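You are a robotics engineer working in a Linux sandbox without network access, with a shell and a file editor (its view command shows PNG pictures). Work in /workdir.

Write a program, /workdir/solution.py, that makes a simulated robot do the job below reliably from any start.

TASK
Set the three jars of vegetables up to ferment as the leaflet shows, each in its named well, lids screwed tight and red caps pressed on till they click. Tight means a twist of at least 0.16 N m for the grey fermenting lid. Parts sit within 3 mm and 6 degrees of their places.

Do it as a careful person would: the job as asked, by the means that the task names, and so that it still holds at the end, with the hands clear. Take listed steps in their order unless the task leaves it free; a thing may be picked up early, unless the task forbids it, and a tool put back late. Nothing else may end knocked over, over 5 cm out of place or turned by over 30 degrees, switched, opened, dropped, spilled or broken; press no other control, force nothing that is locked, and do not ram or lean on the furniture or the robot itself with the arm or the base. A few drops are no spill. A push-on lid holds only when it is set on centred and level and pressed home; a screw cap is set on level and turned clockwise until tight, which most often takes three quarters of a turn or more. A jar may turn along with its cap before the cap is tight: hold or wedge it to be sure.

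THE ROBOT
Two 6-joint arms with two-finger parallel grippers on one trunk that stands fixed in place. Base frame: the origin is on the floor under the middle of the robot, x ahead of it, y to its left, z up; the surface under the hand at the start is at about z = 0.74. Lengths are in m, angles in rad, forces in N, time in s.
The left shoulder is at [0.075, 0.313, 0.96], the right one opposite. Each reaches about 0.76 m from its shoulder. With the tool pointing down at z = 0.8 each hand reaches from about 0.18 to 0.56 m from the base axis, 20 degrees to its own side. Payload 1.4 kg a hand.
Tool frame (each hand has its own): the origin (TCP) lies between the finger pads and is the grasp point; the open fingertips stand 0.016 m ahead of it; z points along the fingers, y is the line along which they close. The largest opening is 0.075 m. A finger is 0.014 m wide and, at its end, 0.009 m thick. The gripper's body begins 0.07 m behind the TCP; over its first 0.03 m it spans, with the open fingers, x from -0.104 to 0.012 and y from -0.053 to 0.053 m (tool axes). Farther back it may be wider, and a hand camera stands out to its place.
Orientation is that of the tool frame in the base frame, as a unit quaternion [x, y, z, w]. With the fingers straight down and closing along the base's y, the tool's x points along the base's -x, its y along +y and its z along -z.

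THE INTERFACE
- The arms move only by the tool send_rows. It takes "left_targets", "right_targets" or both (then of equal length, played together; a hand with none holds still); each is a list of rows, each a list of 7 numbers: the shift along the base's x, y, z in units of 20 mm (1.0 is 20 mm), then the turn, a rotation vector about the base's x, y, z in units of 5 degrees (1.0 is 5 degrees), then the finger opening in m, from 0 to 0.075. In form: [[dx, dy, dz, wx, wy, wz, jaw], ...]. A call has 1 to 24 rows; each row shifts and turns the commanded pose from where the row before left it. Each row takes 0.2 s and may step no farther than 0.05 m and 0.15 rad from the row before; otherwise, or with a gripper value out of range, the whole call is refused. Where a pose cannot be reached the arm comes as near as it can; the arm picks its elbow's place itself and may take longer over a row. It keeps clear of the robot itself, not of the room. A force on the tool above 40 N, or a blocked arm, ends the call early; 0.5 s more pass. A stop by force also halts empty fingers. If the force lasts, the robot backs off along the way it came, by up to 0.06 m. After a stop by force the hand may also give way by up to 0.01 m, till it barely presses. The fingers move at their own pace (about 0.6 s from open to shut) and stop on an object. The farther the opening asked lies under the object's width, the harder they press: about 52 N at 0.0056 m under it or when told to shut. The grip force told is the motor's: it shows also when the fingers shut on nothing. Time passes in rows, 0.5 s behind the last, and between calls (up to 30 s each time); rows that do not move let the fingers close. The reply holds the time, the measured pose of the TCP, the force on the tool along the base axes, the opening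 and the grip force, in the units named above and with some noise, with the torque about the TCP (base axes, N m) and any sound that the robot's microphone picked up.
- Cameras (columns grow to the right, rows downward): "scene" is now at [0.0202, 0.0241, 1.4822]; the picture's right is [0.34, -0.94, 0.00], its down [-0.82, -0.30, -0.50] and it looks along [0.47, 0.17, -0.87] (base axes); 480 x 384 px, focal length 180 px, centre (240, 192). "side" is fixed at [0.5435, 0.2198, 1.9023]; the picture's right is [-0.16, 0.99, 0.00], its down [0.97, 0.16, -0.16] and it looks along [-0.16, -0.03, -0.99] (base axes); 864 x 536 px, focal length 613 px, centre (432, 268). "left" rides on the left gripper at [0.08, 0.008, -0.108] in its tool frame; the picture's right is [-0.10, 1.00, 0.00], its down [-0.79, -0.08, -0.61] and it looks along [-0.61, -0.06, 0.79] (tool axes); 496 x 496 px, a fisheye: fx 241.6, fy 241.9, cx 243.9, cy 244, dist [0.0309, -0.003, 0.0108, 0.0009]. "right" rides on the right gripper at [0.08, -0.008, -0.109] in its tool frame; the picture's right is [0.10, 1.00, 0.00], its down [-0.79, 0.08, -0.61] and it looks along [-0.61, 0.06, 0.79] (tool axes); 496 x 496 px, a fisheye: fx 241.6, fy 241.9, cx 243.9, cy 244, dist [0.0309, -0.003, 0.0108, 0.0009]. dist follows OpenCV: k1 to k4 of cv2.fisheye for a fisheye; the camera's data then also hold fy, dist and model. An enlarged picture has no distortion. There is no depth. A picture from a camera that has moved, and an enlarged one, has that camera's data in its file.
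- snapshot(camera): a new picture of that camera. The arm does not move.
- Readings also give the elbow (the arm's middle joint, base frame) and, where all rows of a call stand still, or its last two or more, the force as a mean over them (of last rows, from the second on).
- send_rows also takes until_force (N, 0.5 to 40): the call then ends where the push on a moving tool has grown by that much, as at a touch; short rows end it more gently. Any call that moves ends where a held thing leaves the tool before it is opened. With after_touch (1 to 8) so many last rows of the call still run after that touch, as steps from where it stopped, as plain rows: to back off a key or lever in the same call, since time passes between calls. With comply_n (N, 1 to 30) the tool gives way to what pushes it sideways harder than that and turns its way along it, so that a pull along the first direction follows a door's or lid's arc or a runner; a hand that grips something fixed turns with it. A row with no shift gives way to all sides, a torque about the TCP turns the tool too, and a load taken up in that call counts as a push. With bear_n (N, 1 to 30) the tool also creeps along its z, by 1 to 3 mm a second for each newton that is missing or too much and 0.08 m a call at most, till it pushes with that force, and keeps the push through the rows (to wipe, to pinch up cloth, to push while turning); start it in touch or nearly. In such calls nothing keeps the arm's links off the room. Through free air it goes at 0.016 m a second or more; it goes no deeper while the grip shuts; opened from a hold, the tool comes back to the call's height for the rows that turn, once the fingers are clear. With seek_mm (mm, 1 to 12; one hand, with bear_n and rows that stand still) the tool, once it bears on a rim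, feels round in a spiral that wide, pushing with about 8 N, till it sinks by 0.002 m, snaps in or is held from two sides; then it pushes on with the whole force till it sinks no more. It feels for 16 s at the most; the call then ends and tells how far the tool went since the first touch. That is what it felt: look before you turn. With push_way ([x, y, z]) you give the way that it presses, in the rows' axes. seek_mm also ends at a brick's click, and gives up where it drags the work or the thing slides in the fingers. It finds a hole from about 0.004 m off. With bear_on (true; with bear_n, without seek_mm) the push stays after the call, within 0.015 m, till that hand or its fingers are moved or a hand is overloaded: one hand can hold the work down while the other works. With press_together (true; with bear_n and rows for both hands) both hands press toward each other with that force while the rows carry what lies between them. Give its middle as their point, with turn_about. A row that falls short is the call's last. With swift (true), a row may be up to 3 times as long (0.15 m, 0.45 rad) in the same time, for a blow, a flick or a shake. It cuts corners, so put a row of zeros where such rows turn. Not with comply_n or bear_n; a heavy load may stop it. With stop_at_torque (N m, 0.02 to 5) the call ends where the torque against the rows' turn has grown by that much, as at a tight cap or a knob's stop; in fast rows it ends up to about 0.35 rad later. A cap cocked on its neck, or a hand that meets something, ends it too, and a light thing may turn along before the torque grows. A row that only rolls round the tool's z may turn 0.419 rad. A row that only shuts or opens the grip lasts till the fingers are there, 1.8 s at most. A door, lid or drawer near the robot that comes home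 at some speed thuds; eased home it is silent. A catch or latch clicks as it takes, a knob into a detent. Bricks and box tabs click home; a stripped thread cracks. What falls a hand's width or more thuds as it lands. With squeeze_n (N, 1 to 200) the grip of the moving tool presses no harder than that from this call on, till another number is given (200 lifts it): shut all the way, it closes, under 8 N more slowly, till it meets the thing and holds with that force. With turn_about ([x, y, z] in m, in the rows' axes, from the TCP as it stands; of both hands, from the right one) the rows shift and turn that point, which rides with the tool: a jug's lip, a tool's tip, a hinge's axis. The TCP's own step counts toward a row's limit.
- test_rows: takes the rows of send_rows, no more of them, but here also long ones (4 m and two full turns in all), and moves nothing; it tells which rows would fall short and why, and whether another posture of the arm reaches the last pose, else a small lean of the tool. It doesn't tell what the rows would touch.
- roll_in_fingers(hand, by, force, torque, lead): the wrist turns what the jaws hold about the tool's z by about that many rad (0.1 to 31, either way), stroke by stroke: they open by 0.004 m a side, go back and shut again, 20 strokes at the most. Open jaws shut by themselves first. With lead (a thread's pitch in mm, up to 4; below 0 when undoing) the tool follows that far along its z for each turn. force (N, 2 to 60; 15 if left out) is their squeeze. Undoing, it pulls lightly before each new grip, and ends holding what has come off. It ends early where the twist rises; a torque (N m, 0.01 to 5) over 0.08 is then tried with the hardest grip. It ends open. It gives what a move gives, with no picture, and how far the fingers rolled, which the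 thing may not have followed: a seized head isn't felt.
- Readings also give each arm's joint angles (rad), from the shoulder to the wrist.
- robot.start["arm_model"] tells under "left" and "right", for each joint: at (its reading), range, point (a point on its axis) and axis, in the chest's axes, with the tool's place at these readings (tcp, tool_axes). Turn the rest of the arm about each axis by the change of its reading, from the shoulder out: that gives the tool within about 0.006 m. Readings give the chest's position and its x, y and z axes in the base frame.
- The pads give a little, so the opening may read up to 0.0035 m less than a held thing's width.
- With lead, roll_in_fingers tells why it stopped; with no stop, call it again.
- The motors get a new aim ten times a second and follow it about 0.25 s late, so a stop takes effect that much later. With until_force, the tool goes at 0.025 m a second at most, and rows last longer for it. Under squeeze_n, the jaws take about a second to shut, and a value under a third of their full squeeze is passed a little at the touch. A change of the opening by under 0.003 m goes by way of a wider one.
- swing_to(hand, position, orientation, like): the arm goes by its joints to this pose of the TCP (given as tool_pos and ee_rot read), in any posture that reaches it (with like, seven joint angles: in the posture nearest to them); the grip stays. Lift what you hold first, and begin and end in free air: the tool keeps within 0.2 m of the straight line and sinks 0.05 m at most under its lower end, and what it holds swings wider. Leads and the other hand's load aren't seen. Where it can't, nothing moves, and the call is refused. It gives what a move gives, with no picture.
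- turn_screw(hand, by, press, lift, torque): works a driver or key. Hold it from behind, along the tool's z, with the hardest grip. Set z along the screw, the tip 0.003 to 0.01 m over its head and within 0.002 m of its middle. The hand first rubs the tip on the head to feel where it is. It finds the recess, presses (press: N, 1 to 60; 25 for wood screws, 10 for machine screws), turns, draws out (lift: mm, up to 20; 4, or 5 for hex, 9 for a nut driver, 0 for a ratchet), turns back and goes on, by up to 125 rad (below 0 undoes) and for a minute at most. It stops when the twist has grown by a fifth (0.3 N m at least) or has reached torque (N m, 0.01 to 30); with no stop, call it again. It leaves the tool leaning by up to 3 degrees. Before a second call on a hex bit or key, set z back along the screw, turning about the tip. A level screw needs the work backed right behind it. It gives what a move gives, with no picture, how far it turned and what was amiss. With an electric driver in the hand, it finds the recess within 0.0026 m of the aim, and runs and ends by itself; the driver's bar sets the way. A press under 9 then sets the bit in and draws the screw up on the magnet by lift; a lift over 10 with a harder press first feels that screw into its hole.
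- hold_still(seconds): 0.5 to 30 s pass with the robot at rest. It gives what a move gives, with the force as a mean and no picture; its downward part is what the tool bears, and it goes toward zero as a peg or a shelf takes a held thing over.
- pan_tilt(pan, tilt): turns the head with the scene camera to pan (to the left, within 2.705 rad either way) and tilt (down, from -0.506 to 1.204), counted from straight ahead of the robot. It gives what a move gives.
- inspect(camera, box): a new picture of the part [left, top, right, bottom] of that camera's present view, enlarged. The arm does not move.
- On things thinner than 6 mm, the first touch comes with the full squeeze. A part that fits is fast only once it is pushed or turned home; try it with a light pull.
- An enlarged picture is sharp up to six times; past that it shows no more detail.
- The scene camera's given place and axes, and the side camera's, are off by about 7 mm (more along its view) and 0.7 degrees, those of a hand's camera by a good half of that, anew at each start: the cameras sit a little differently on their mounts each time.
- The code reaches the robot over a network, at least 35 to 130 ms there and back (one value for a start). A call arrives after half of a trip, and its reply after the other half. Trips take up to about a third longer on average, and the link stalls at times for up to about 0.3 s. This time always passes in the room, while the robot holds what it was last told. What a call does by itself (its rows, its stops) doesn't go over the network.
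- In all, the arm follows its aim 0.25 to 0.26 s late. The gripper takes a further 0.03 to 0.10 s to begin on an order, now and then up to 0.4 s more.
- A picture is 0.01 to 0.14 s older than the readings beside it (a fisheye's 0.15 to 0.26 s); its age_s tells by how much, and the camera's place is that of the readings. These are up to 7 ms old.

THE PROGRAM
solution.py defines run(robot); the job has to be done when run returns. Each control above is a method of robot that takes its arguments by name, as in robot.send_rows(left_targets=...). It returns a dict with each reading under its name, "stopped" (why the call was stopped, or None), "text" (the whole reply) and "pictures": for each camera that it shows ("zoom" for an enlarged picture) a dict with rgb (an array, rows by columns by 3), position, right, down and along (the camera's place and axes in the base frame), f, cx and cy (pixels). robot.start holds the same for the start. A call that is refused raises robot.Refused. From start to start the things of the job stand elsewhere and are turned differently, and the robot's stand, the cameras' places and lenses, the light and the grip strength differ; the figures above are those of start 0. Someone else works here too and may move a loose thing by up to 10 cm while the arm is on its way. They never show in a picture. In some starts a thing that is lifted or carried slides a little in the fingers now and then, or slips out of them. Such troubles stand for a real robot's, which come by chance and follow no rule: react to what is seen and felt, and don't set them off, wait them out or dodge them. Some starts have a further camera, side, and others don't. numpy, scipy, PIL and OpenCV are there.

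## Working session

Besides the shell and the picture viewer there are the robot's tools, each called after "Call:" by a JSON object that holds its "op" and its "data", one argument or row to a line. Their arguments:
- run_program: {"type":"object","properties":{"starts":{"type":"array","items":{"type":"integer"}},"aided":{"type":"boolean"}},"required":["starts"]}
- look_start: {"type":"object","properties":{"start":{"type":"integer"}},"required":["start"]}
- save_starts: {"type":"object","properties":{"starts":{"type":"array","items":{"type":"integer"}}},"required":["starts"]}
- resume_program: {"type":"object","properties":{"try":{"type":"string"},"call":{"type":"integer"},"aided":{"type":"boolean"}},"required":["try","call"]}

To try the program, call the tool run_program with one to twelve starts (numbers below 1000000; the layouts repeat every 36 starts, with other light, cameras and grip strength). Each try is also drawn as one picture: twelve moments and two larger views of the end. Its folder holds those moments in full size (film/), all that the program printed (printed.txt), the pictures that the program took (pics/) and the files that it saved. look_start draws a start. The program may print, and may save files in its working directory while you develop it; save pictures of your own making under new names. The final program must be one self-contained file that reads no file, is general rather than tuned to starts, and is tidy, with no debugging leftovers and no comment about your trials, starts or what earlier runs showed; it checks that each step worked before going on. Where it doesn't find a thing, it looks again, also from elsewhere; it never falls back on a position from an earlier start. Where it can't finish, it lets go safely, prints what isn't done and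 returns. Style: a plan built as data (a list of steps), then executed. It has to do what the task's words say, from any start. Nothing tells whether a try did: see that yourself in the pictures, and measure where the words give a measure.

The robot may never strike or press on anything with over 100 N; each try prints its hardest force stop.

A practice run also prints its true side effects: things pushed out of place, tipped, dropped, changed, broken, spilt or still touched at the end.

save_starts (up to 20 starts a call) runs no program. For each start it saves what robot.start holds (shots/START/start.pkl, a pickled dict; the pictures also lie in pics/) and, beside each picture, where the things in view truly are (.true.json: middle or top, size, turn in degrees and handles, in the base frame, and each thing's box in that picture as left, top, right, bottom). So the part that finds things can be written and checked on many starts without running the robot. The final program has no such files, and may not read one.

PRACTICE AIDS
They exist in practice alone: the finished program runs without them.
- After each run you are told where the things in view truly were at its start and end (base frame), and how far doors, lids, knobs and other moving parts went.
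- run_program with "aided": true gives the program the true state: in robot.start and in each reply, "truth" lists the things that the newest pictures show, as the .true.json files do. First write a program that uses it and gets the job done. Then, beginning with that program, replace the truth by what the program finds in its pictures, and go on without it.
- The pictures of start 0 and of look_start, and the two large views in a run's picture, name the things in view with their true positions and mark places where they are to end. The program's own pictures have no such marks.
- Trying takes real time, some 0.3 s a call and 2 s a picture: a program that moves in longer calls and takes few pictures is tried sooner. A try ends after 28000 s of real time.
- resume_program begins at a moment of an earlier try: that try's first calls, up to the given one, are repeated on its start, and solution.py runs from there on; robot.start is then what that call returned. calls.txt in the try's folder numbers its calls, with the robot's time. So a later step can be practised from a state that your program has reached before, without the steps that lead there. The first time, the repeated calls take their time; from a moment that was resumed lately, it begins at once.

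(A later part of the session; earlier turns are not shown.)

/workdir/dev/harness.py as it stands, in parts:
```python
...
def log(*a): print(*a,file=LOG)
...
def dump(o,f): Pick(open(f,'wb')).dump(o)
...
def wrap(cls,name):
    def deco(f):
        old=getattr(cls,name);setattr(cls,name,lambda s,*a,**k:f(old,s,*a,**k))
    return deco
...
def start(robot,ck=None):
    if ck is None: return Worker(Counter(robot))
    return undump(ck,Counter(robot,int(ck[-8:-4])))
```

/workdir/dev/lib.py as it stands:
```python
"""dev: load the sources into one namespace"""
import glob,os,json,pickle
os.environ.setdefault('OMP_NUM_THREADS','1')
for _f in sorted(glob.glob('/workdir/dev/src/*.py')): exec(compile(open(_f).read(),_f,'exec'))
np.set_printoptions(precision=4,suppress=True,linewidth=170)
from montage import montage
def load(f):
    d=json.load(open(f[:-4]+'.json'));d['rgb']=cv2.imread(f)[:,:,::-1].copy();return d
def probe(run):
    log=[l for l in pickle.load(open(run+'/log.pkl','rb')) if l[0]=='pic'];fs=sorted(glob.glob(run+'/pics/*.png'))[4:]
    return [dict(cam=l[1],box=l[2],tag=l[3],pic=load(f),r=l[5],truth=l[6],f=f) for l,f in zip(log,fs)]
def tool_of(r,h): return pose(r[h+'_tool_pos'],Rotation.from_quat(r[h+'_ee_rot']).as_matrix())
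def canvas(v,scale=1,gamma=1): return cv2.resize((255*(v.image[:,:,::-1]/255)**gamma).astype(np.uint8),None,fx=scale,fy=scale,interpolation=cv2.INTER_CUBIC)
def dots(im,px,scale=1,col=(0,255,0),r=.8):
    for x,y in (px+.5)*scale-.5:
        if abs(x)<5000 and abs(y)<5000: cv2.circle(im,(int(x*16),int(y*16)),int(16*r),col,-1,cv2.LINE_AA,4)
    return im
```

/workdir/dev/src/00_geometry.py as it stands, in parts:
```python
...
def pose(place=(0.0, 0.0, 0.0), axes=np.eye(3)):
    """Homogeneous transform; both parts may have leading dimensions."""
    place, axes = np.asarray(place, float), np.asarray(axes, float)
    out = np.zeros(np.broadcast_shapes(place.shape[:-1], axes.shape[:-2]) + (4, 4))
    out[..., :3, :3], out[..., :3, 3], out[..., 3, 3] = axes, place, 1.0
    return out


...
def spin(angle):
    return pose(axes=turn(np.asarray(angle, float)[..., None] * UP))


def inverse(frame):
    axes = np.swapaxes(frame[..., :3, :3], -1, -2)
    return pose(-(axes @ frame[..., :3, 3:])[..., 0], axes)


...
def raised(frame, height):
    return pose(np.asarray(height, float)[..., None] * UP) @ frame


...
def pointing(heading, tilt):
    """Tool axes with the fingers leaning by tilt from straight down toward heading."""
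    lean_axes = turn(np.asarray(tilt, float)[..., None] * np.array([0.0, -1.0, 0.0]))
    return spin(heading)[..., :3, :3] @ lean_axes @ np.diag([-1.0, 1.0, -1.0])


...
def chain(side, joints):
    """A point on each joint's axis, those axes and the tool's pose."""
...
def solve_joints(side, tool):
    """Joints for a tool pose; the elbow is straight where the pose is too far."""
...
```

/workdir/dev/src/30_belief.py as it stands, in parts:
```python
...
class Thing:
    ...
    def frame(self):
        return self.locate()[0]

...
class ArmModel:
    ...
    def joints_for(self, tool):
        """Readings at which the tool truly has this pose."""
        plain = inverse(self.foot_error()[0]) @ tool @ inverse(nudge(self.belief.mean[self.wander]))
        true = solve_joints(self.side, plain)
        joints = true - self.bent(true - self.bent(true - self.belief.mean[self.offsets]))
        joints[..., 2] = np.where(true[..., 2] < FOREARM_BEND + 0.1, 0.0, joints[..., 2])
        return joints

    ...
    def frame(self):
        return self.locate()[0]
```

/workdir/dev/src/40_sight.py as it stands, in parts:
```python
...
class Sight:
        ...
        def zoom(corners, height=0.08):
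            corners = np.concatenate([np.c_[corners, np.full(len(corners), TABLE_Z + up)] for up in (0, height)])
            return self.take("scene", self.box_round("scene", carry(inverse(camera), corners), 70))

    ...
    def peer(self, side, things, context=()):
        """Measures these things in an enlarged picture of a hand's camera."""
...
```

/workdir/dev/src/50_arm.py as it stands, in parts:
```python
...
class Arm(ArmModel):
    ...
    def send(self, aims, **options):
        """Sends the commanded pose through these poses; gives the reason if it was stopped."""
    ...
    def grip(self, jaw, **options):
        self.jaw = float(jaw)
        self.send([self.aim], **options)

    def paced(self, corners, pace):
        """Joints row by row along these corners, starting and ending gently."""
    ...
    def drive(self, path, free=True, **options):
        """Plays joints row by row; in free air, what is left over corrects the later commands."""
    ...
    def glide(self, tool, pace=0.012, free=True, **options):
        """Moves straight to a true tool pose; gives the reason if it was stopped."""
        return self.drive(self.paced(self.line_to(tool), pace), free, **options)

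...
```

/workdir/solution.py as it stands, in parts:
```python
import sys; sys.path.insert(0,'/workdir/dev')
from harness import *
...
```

```bash
cd /workdir; ls runs/00[2-7]*/pics | head -80; python3 - <<'E'
import json
d=json.load(open('/workdir/shots/5/pics/000_scene.true.json'))
print(json.dumps(d)[:1500])
E
```

```text
runs/002_start0/pics:
000_left.json
000_left.png
000_right.json
000_right.png
000_scene.json
000_scene.png
000_side.json
000_side.png
001_zoom.json
001_zoom.png
002_zoom.json
002_zoom.png
003_zoom.json
003_zoom.png
004_zoom.json
004_zoom.png
005_zoom.json
005_zoom.png
006_zoom.json
006_zoom.png
007_zoom.json
007_zoom.png
008_zoom.json
008_zoom.png
009_zoom.json
009_zoom.png

runs/003_start0/pics:
000_left.json
000_left.png
000_right.json
000_right.png
000_scene.json
000_scene.png
000_side.json
000_side.png
002_right.json
002_right.png
003_zoom.json
003_zoom.png
008_right.json
008_right.png
009_zoom.json
009_zoom.png
010_zoom.json
010_zoom.png
011_side.json
011_side.png

runs/004_start0/pics:
000_left.json
000_left.png
000_right.json
000_right.png
000_scene.json
000_scene.png
000_side.json
000_side.png
040_left.json
040_left.png
043_left.json
043_left.png
045_left.json
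045_left.png
047_left.json
047_left.png
050_left.json
050_left.png
052_left.json
052_left.png
055_left.json
055_left.png
057_left.json
057_left.png
059_left.json
059_left.png
062_left.json
062_left.png
064_left.json
{"time_s": 0.0, "things": [{"name": "fermenting jar stand", "centre": [0.359, 0.192, 0.754], "size": [0.3, 0.092, 0.028], "yaw": -89.0, "tilt": 0, "foot_top_z": [0.74, 0.768], "box": [182, 154, 267, 200]}, {"name": "kraut jar", "centre": [0.3, 0.587, 0.792], "size": [0.058, 0.058, 0.105], "yaw": 154.0, "tilt": 0, "foot_top_z": [0.74, 0.845], "box": [103, 140, 132, 168]}, {"name": "stoneware weight", "centre": [0.293, 0.463, 0.755], "size": [0.041, 0.041, 0.03], "yaw": 65.0, "tilt": 0, "foot_top_z": [0.74, 0.77], "box": [146, 166, 158, 176]}, {"name": "clear airlock", "centre": [0.395, -0.081, 0.757], "size": [0.034, 0.034, 0.068], "yaw": -98.0, "tilt": 91, "foot_top_z": [0.732, 0.781], "box": [291, 183, 304, 200]}, {"name": "yellow airlock float", "centre": [0.388, -0.121, 0.755], "size": [0.021, 0.021, 0.03], "yaw": 95.0, "tilt": 0, "foot_top_z": [0.74, 0.77], "box": [305, 191, 313, 199]}, {"name": "beet jar", "centre": [0.53, 0.641, 0.792], "size": [0.058, 0.058, 0.105], "yaw": 72.0, "tilt": 0, "foot_top_z": [0.74, 0.845]}, {"name": "stoneware weight", "centre": [0.371, 0.685, 0.755], "size": [0.041, 0.041, 0.03], "yaw": -158.0, "tilt": 0, "foot_top_z": [0.74, 0.77], "box": [106, 135, 115, 145]}, {"name": "clear airlock", "centre": [0.407, -0.272, 0.774], "size": [0.034, 0.034, 0.068], "yaw": 39.0, "tilt": 0, "foot_top_z": [0.74, 0.808], "box": [347, 193, 362, 207]}, {"name": "yellow airlock float", "centre": [0.248, -0.121, 0.755], "size": [0.021, 0.021, 0.03], "yaw": 175.
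```

```bash
cd /workdir; python3 - <<'E'
import cv2,glob,json
for f in sorted(glob.glob('runs/002_start0/pics/*zoom.png')+glob.glob('runs/003_start0/pics/*.png')): 
    print(f,cv2.imread(f).shape)
E
```

```text
runs/002_start0/pics/001_zoom.png (536, 864, 3)
runs/002_start0/pics/002_zoom.png (384, 480, 3)
runs/002_start0/pics/003_zoom.png (536, 864, 3)
runs/002_start0/pics/004_zoom.png (536, 864, 3)
runs/002_start0/pics/005_zoom.png (536, 864, 3)
runs/002_start0/pics/006_zoom.png (536, 864, 3)
runs/002_start0/pics/007_zoom.png (536, 864, 3)
runs/002_start0/pics/008_zoom.png (536, 864, 3)
runs/002_start0/pics/009_zoom.png (536, 864, 3)
runs/003_start0/pics/000_left.png (496, 496, 3)
runs/003_start0/pics/000_right.png (496, 496, 3)
runs/003_start0/pics/000_scene.png (384, 480, 3)
runs/003_start0/pics/000_side.png (536, 864, 3)
runs/003_start0/pics/002_right.png (496, 496, 3)
runs/003_start0/pics/003_zoom.png (496, 496, 3)
runs/003_start0/pics/008_right.png (496, 496, 3)
runs/003_start0/pics/009_zoom.png (496, 496, 3)
runs/003_start0/pics/010_zoom.png (384, 480, 3)
runs/003_start0/pics/011_side.png (536, 864, 3)
```

View /workdir/runs/003_start0/pics/009_zoom.png

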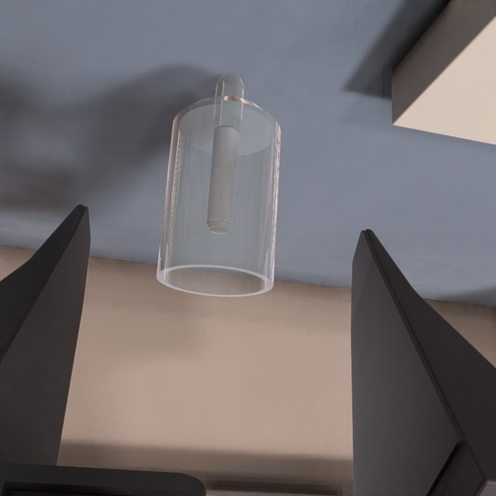

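View /workdir/runs/002_start0/pics/002_zoom.png

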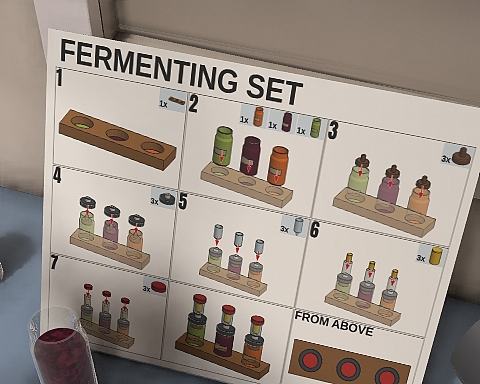

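View /workdir/runs/003_start0/pics/010_zoom.png

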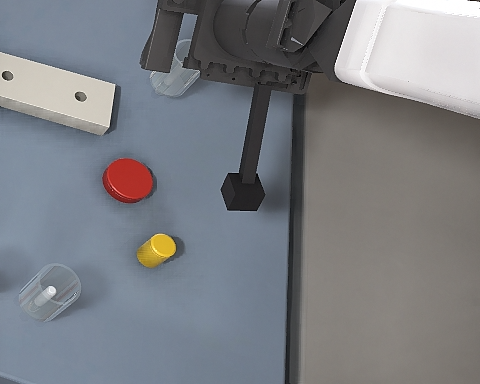

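```bash
cd /workdir/dev; cat > x2.py <<'E'
import sys; sys.path.insert(0,'/workdir/dev')
from harness import *
def height_on(thing,base): return (inverse(base.frame)@thing.frame)[2,3]
def tru(W,thing):
    c=[x for x in W.robot.last.get('truth',[]) if x['name'].split()[-1]==thing.kind and norm(np.array(x['centre'])-thing.middle)<.03]
    return c and (c[0]['centre'],c[0]['yaw'],c[0]['tilt'])
def run(robot):
    W=start(robot,'/workdir/runs/012_start5/ck_0220.pkl')
    try:
        arm=W.arms['left'];lid=arm.held;jar=W.stacks['kraut']['jar']
        W.sight.peer('left',[jar,lid]);log(W.robot.last['text']);log(W.robot.last['truth'])
        c=pose(lid.frame[:3,3]);T=arm.frame.copy();total=0
        def at(a,dz=0): return raised(c@spin(np.array(a))@inverse(c)@T,dz)
        a=0
        for stroke in range(4):
            while a>-89*DEG:
                a-=15*DEG;total+=15
                st=arm.drive(arm.paced(arm.joints_for(at([a],-.002-total/360*.003)),.02),free=False,stop_at_torque=.3)
                log('a',total,'h %.4f'%arm.frame[2,3],tru(W,lid),tru(W,jar),W.robot.last['left_torque'])
                if st or abs(W.robot.last['left_torque'][2])>.3: 
                    log(W.robot.last['text']);break
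            else:
                arm.grip(.075);a=90*DEG
                arm.drive(arm.paced(arm.joints_for(at(np.linspace(-90,90,13)*DEG,.001-total/360*.003)),.04));arm.grip(0.)
                log('regrasp',tru(W,lid),tru(W,jar))
                continue
            break
        dump(W,f'ck_{W.robot.n:04d}.pkl')
        arm.robot.hold_still(seconds=.5);log(W.robot.last['left_torque'])
        Tn=arm.frame.copy()
        for k in range(1,9):
            st=arm.drive(arm.paced(arm.joints_for(raised(c@spin(np.array([-k*2*DEG]))@inverse(c)@Tn,-.002)),.02),free=False)
            log('more',k*2,tru(W,lid),tru(W,jar),W.robot.last['left_torque'])
            if abs(W.robot.last['left_torque'][2])>.8: break
        arm.grip(.075);arm.glide(raised(arm.frame,.04));W.sight.peer('left',[jar]);log(tru(W,lid),tru(W,jar))
    except Exception as e: log(traceback.format_exc());print(repr(e))
E
cp x2.py ../solution.py
```

```text
(no output)
```

Call:
{"op": "resume_program", "data": {
  "try": "012_start5",
  "call": 220,
  "aided": true
}}

```text
start 5: the program ran to its end; ended at 464 s after 58 calls; force stops 0; side effects: none; picture: runs/013_start5/film.png
truly, at the start (base frame, m): fermenting jar stand middle [0.359, 0.192, 0.754], turned -89.0 degrees; kraut jar middle [0.3, 0.587, 0.792], turned 154.0 degrees; stoneware weight middle [0.293, 0.463, 0.755], turned 65.0 degrees; clear airlock middle [0.395, -0.081, 0.757], turned -98.0 degrees; yellow airlock float middle [0.388, -0.121, 0.755], turned 95.0 degrees; beet jar middle [0.53, 0.641, 0.792], turned 72.0 degrees; stoneware weight middle [0.371, 0.685, 0.755], turned -158.0 degrees; clear airlock middle [0.407, -0.272, 0.774], turned 39.0 degrees; yellow airlock float middle [0.248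, -0.121, 0.755], turned 175.0 degrees; carrot jar middle [0.412, 0.533, 0.792], turned 104.0 degrees; stoneware weight middle [0.292, 0.388, 0.755], turned -153.0 degrees; clear airlock middle [0.311, -0.171, 0.774], turned -158.0 degrees; yellow airlock float middle [0.517, -0.267, 0.755], turned 55.0 degrees; grey fermenting lid middle [0.413, 0.41, 0.754], turned -54.0 degrees; red airlock cap middle [0.262, 0.056, 0.746], turned -11.0 degrees; grey fermenting lid middle [0.479, 0.192, 0.754], turned 34.0 degrees
truly, at the end (base frame, m): fermenting jar stand middle [0.359, 0.192, 0.754], turned -89.0 degrees; kraut jar middle [0.355, 0.29, 0.802], turned -52.0 degrees; stoneware weight middle [0.36, 0.192, 0.837], turned 9.0 degrees; clear airlock middle [0.395, -0.081, 0.757], turned -98.0 degrees; yellow airlock float middle [0.388, -0.121, 0.755], turned 95.0 degrees; beet jar middle [0.36, 0.192, 0.802], turned 23.0 degrees; stoneware weight middle [0.36, 0.094, 0.837], turned 109.0 degrees; clear airlock middle [0.407, -0.272, 0.774], turned 39.0 degrees; yellow airlock float middle [0.248, -0.121, 0.755], turned 175.0 degrees; carrot jar middle [0.361, 0.094, 0.802], turned 35.0 degrees; stoneware weight middle [0.356, 0.29, 0.837], turned 39.0 degrees; clear airlock middle [0.311, -0.171, 0.774], turned -158.0 degrees; yellow airlock float middle [0.517, -0.267, 0.755], turned 55.0 degrees; grey fermenting lid middle [0.355, 0.29, 0.856], turned 139.0 degrees; red airlock cap middle [0.262, 0.056, 0.746], turned -11.0 degrees; grey fermenting lid middle [0.479, 0.192, 0.754], turned 34.0 degrees
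```

```bash
cd /workdir; cat runs/013_start5/log.txt | cut -c1-260 | grep -v '^  drv' | head -120
```

```text
  look 221 lid:0.88[0.6 -0.1 0.6]  jar-true[-1.7 -1.4 1.6] lean 0.5/0 lid-true[-0.2 -0.8 -1.2] lean 2.8/3
2.42 times; it has an f, cx and cy of its own
[{'name': 'fermenting jar stand', 'centre': [0.359, 0.192, 0.754], 'size': [0.3, 0.092, 0.028], 'yaw': -89.0, 'tilt': 0, 'foot_top_z': [0.74, 0.768]}, {'name': 'kraut jar', 'centre': [0.356, 0.292, 0.802], 'size': [0.058, 0.058, 0.105], 'yaw': 94.0, 'tilt': 0,
a 15 h 0.8638 ([0.356, 0.292, 0.86], -88.0, 1) ([0.356, 0.292, 0.803], 93.0, 1) [-0.06, 0.21, 0.08]
a 30 h 0.8635 ([0.356, 0.292, 0.86], -102.0, 0) ([0.357, 0.291, 0.803], 92.0, 0) [-0.06, 0.25, 0.09]
a 45 h 0.8632 ([0.356, 0.291, 0.86], -118.0, 0) ([0.357, 0.291, 0.803], 92.0, 0) [0.01, 0.24, 0.14]
a 60 h 0.8633 ([0.356, 0.291, 0.86], -133.0, 1) ([0.356, 0.291, 0.803], 91.0, 0) [-0.02, 0.2, 0.05]
a 75 h 0.8630 ([0.356, 0.292, 0.86], -148.0, 1) ([0.356, 0.291, 0.803], 91.0, 1) [0.06, 0.16, 0.01]
a 90 h 0.8631 ([0.356, 0.291, 0.859], -163.0, 1) ([0.356, 0.291, 0.803], 90.0, 1) [0.02, 0.1, 0.11]
  grip 228 (0.075,) -> 74.9 f 0.0 moved[-1.5 1.0 -2.8]
  grip 231 (0.0,) -> 58.5 f 54.0 moved[1.0 -1.0 0.2]
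regrasp ([0.356, 0.291, 0.859], -163.0, 0) ([0.356, 0.291, 0.803], 90.0, 0)
a 105 h 0.8632 ([0.355, 0.291, 0.859], -177.0, 1) ([0.356, 0.291, 0.803], 89.0, 1) [0.07, 0.22, 0.08]
a 120 h 0.8628 ([0.355, 0.291, 0.859], 168.0, 1) ([0.356, 0.291, 0.803], 89.0, 1) [0.06, 0.13, 0.06]
a 135 h 0.8627 ([0.355, 0.291, 0.859], 153.0, 1) ([0.356, 0.291, 0.803], 88.0, 1) [0.11, 0.16, 0.04]
a 150 h 0.8627 ([0.355, 0.291, 0.859], 138.0, 1) ([0.356, 0.291, 0.803], 87.0, 1) [0.12, 0.1, 0.01]
a 165 h 0.8624 ([0.355, 0.291, 0.859], 123.0, 1) ([0.355, 0.291, 0.803], 85.0, 1) [0.13, 0.09, 0.1]
a 180 h 0.8621 ([0.355, 0.292, 0.859], 108.0, 1) ([0.355, 0.291, 0.803], 84.0, 1) [0.14, 0.06, 0.03]
a 195 h 0.8618 ([0.356, 0.292, 0.858], 93.0, 1) ([0.355, 0.291, 0.803], 84.0, 1) [0.09, -0.06, 0.08]
a 210 h 0.8617 ([0.356, 0.292, 0.858], 78.0, 1) ([0.355, 0.291, 0.803], 83.0, 1) [0.1, -0.05, 0.05]
a 225 h 0.8616 ([0.356, 0.292, 0.858], 63.0, 1) ([0.355, 0.291, 0.803], 83.0, 1) [0.08, -0.08, 0.05]
a 240 h 0.8615 ([0.356, 0.292, 0.858], 48.0, 1) ([0.355, 0.291, 0.803], 82.0, 1) [0.08, -0.14, 0.05]
a 255 h 0.8613 ([0.356, 0.292, 0.858], 33.0, 1) ([0.355, 0.292, 0.803], 80.0, 1) [0.01, -0.13, 0.07]
a 270 h 0.8613 ([0.356, 0.293, 0.858], 18.0, 1) ([0.356, 0.293, 0.803], 76.0, 1) [-0.1, -0.19, 0.05]
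  grip 244 (0.075,) -> 75.0 f 0.2 moved[-0.4 0.2 -1.7]
  grip 247 (0.0,) -> 58.3 f 54.0 moved[-0.2 1.7 -0.3]
regrasp ([0.355, 0.293, 0.857], 18.0, 0) ([0.355, 0.294, 0.802], 76.0, 0)
a 285 h 0.8623 ([0.355, 0.293, 0.857], 3.0, 0) ([0.355, 0.293, 0.803], 74.0, 0) [0.14, 0.03, 0.08]
a 300 h 0.8619 ([0.355, 0.293, 0.857], -12.0, 0) ([0.355, 0.293, 0.802], 74.0, 0) [0.06, 0.18, 0.05]
a 315 h 0.8619 ([0.355, 0.293, 0.857], -27.0, 0) ([0.355, 0.292, 0.803], 72.0, 0) [0.07, -0.03, 0.07]
a 330 h 0.8619 ([0.357, 0.292, 0.857], -42.0, 0) ([0.357, 0.292, 0.802], 59.0, 0) [0.03, 0.07, 0.06]
a 345 h 0.8620 ([0.357, 0.293, 0.857], -57.0, 0) ([0.356, 0.293, 0.803], 51.0, 0) [-0.1, 0.01, 0.11]
a 360 h 0.8613 ([0.357, 0.293, 0.857], -72.0, 0) ([0.357, 0.293, 0.802], 51.0, 0) [-0.11, -0.01, 0.07]
a 375 h 0.8611 ([0.357, 0.293, 0.857], -87.0, 0) ([0.357, 0.293, 0.802], 50.0, 0) [-0.02, -0.09, 0.12]
a 390 h 0.8610 ([0.358, 0.293, 0.856], -102.0, 0) ([0.358, 0.293, 0.802], 48.0, 0) [-0.09, 0.07, 0.09]
a 405 h 0.8610 ([0.358, 0.293, 0.856], -116.0, 0) ([0.358, 0.293, 0.802], 39.0, 0) [-0.03, 0.08, 0.15]
a 420 h 0.8608 ([0.358, 0.293, 0.856], -132.0, 0) ([0.358, 0.293, 0.802], 28.0, 0) [0.02, -0.13, 0.08]
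a 435 h 0.8609 ([0.358, 0.293, 0.856], -147.0, 0) ([0.358, 0.293, 0.803], 13.0, 0) [0.06, 0.16, 0.1]
a 450 h 0.8611 ([0.358, 0.293, 0.856], -161.0, 0) ([0.358, 0.293, 0.803], -2.0, 0) [-0.19, 0.12, 0.16]
  grip 260 (0.075,) -> 74.8 f 0.1 moved[-1.5 0.2 -2.6]
  grip 263 (0.0,) -> 58.4 f 53.5 moved[0.8 -0.1 0.2]
regrasp ([0.357, 0.293, 0.857], -161.0, 1) ([0.358, 0.293, 0.803], -2.0, 1)
a 465 h 0.8614 ([0.355, 0.292, 0.856], -176.0, 1) ([0.355, 0.291, 0.803], -13.0, 1) [0.14, 0.17, 0.15]
a 480 h 0.8611 ([0.355, 0.291, 0.857], 169.0, 1) ([0.355, 0.291, 0.803], -28.0, 1) [0.14, 0.13, 0.16]
a 495 h 0.8611 ([0.355, 0.292, 0.856], 155.0, 1) ([0.355, 0.291, 0.803], -37.0, 1) [0.21, 0.18, 0.31]
clock: 446.4
left_tool_pos: [0.3534, 0.2902, 0.8608]
left_ee_rot: [-0.334, 0.932, 0.059, 0.125]
left_wrist_force: [-0.2, -2.2, 10.0]
left_torque: [0.21, 0.18, 0.31]
left_grip_width: 0.0584
left_finger_force: 53.9
left_joint angles: [0.052, 0.14, 0.0, 2.149, 0.665, 1.777, 0.721]
left_elbow: [0.1176, 0.2961, 1.2212]
right_tool_pos: [0.0975, -0.6217, 1.0231]
right_ee_rot: [0.656, 0.743, -0.089, 0.094]
right_wrist_force: [0.5, 0.7, -0.2]
right_torque: [0.0, -0.01, 0.01]
right_grip_width: 0.075
right_finger_force: 0.0
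right_joint angles: [-1.45, 0.138, 0.0, 1.494, 1.25, 1.578, -0.003]
right_elbow: [0.0661, -0.3574, 1.2175]
left joints allow a turn about the tool's z of: [2.967, -1.396]
chest position: [-0.0001, -0.0001, 0.9599]
chest axes: [[1.0, 0.0, 0.0001], [0.0, 1.0, 0.0001], [-0.0001, -0.0001, 1.0]]
head pan, tilt: [0.25, 0.899]
[0.23, 0.15, 0.23]
more 2 ([0.355, 0.292, 0.856], 154.0, 1) ([0.355, 0.291, 0.803], -38.0, 1) [0.23, 0.17, 0.25]
more 4 ([0.355, 0.292, 0.856], 151.0, 1) ([0.355, 0.291, 0.803], -40.0, 1) [0.28, 0.19, 0.19]
more 6 ([0.355, 0.292, 0.856], 150.0, 1) ([0.355, 0.291, 0.803], -42.0, 1) [0.28, 0.18, 0.28]
more 8 ([0.355, 0.292, 0.856], 148.0, 1) ([0.355, 0.291, 0.803], -44.0, 1) [0.22, 0.16, 0.29]
more 10 ([0.355, 0.292, 0.857], 146.0, 1) ([0.355, 0.291, 0.803], -46.0, 1) [0.25, 0.14, 0.27]
more 12 ([0.355, 0.292, 0.857], 144.0, 1) ([0.355, 0.291, 0.803], -48.0, 1) [0.19, 0.09, 0.24]
more 14 ([0.355, 0.292, 0.857], 142.0, 1) ([0.355, 0.291, 0.803], -50.0, 1) [0.2, 0.18, 0.21]
more 16 ([0.355, 0.292, 0.857], 140.0, 1) ([0.355, 0.291, 0.803], -52.0, 1) [0.27, 0.16, 0.23]
  grip 276 (0.075,) -> 75.0 f 0.0 moved[0.3 0.4 0.7]
  look 278   jar-true[-0.7 0.6 1.6] lean 0.5/0
[] ([0.355, 0.29, 0.802], -52.0, 0)
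```

```bash
cd /workdir/dev; cat >> harness.py <<'E'
DATA=open('data.pkl','wb')
@wrap(Arm,'send')
def _(old,s,aims,**k):
    q0=s.joints.copy();a0=s.aim.copy();r=old(s,aims,**k);p=s.reply
    pickle.dump(dict(n=s.robot.n,side=s.side,q0=q0,a0=solve_joints(s.side,a0),cmd=solve_joints(s.side,np.array(aims)),q=s.joints.copy(),k=k,F=p[s.side+'_wrist_force'],T=p[s.side+'_torque'],t=p['clock'],held=s.held and s.held.kind,stop=r,ja=p.get(s.side+'_joint angles')),DATA);DATA.flush();return r
def height_on(thing,base): return (inverse(base.frame)@thing.frame)[2,3]
def tru(W,thing):
    c=[x for x in W.robot.last.get('truth',[]) if x['name'].split()[-1]==thing.kind and norm(np.array(x['centre'])-thing.middle)<.03]
    c.sort(key=lambda x:norm(np.array(x['centre'])-thing.middle))
    return c and (c[0]['centre'],c[0]['yaw'],c[0]['tilt'])
E
cat > x2.py <<'E'
import sys; sys.path.insert(0,'/workdir/dev')
from harness import *
def run(robot):
    W=start(robot,'/workdir/runs/013_start5/ck_0266.pkl')
    try:
        arm=W.arms['left'];lid=arm.held;jar=W.stacks['kraut']['jar']
        c=pose(lid.frame[:3,3]);T=arm.frame.copy();a=0
        def at(a,dz=0): return raised(c@spin(np.array(a))@inverse(c)@T,dz)
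        for dz in(-.002,-.004,-.006,-.008):
            arm.drive(arm.paced(arm.joints_for(at([a],dz)),.02),free=False)
            for k in range(5):
                a-=5*DEG
                arm.drive(arm.paced(arm.joints_for(at([a],dz)),.02),free=False)
                r=W.robot.last;log('a',dz,round(a/DEG),tru(W,lid),tru(W,jar),r['left_torque'],r['left_wrist_force'])
                if r['left_torque'][2]>.75: break
        arm.drive(arm.paced(arm.joints_for(at([a+2*DEG],0)),.02),free=False)
        arm.grip(.075);arm.glide(raised(arm.frame,.05));log(tru(W,lid),tru(W,jar))
        arm.glide(pose(arm.frame[:3,3],pointing(np.array(0.),np.array(15*DEG))),.04)
        rng=np.random.default_rng(0);q=solve_joints('left',arm.aim)
        for k in range(50):
            q=q+rng.normal(size=6)*DEG*rng.choice([.05,.15,.4])*np.array([1,1,1,2,2,2])
            arm.send([chain('left',q)[2]]*2)
            if k%5==4:
                for n in(1,6,20): arm.send([arm.aim]*n)
    except Exception as e: log(traceback.format_exc());print(repr(e))
E
cp x2.py ../solution.py; ls ../runs/013_start5; sed -n '262,270p' ../runs/013_start5/calls.txt; head -3 ../runs/013_start5/calls.txt; tail -3 ../runs/013_start5/calls.txt
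```

```text
calls.txt
ck_0266.pkl
film
film.png
log.txt
ov
pics
printed.txt
solution.py
262 437.1 s send_rows
263 438.6 s send_rows
264 442.0 s send_rows
265 444.2 s send_rows
266 446.4 s send_rows
267 447.5 s hold_still
268 448.9 s send_rows
269 450.4 s send_rows
270 451.8 s send_rows
1 4.2 s send_rows
2 9.0 s send_rows
3 10.2 s pan_tilt
276 461.1 s send_rows
277 463.5 s send_rows
278 463.6 s inspect
```

Call:
{"op": "resume_program", "data": {
  "try": "013_start5",
  "call": 266,
  "aided": true
}}

```text
start 5: the program ran to its end; ended at 614 s after 108 calls; force stops 0; side effects: none; picture: runs/014_start5/film.png
truly, at the start (base frame, m): fermenting jar stand middle [0.359, 0.192, 0.754], turned -89.0 degrees; kraut jar middle [0.3, 0.587, 0.792], turned 154.0 degrees; stoneware weight middle [0.293, 0.463, 0.755], turned 65.0 degrees; clear airlock middle [0.395, -0.081, 0.757], turned -98.0 degrees; yellow airlock float middle [0.388, -0.121, 0.755], turned 95.0 degrees; beet jar middle [0.53, 0.641, 0.792], turned 72.0 degrees; stoneware weight middle [0.371, 0.685, 0.755], turned -158.0 degrees; clear airlock middle [0.407, -0.272, 0.774], turned 39.0 degrees; yellow airlock float middle [0.248, -0.121, 0.755], turned 175.0 degrees; carrot jar middle [0.412, 0.533, 0.792], turned 104.0 degrees; stoneware weight middle [0.292, 0.388, 0.755], turned -153.0 degrees; clear airlock middle [0.311, -0.171, 0.774], turned -158.0 degrees; yellow airlock float middle [0.517, -0.267, 0.755], turned 55.0 degrees; grey fermenting lid middle [0.413, 0.41, 0.754], turned -54.0 degrees; red airlock cap middle [0.262, 0.056, 0.746], turned -11.0 degrees; grey fermenting lid middle [0.479, 0.192, 0.754], turned 34.0 degrees
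truly, at the end (base frame, m): fermenting jar stand middle [0.359, 0.192, 0.754], turned -89.0 degrees; kraut jar middle [0.357, 0.293, 0.802], turned -128.0 degrees; stoneware weight middle [0.36, 0.192, 0.837], turned 9.0 degrees; clear airlock middle [0.395, -0.081, 0.757], turned -98.0 degrees; yellow airlock float middle [0.388, -0.121, 0.755], turned 95.0 degrees; beet jar middle [0.361, 0.192, 0.802], turned 23.0 degrees; stoneware weight middle [0.36, 0.094, 0.837], turned 109.0 degrees; clear airlock middle [0.407, -0.272, 0.774], turned 39.0 degrees; yellow airlock float middle [0.248, -0.121, 0.755], turned 175.0 degrees; carrot jar middle [0.361, 0.094, 0.802], turned 35.0 degrees; stoneware weight middle [0.357, 0.293, 0.837], turned -37.0 degrees; clear airlock middle [0.311, -0.171, 0.774], turned -158.0 degrees; yellow airlock float middle [0.517, -0.267, 0.755], turned 55.0 degrees; grey fermenting lid middle [0.357, 0.293, 0.856], turned 56.0 degrees; red airlock cap middle [0.262, 0.056, 0.746], turned -11.0 degrees; grey fermenting lid middle [0.479, 0.192, 0.754], turned 34.0 degrees
```

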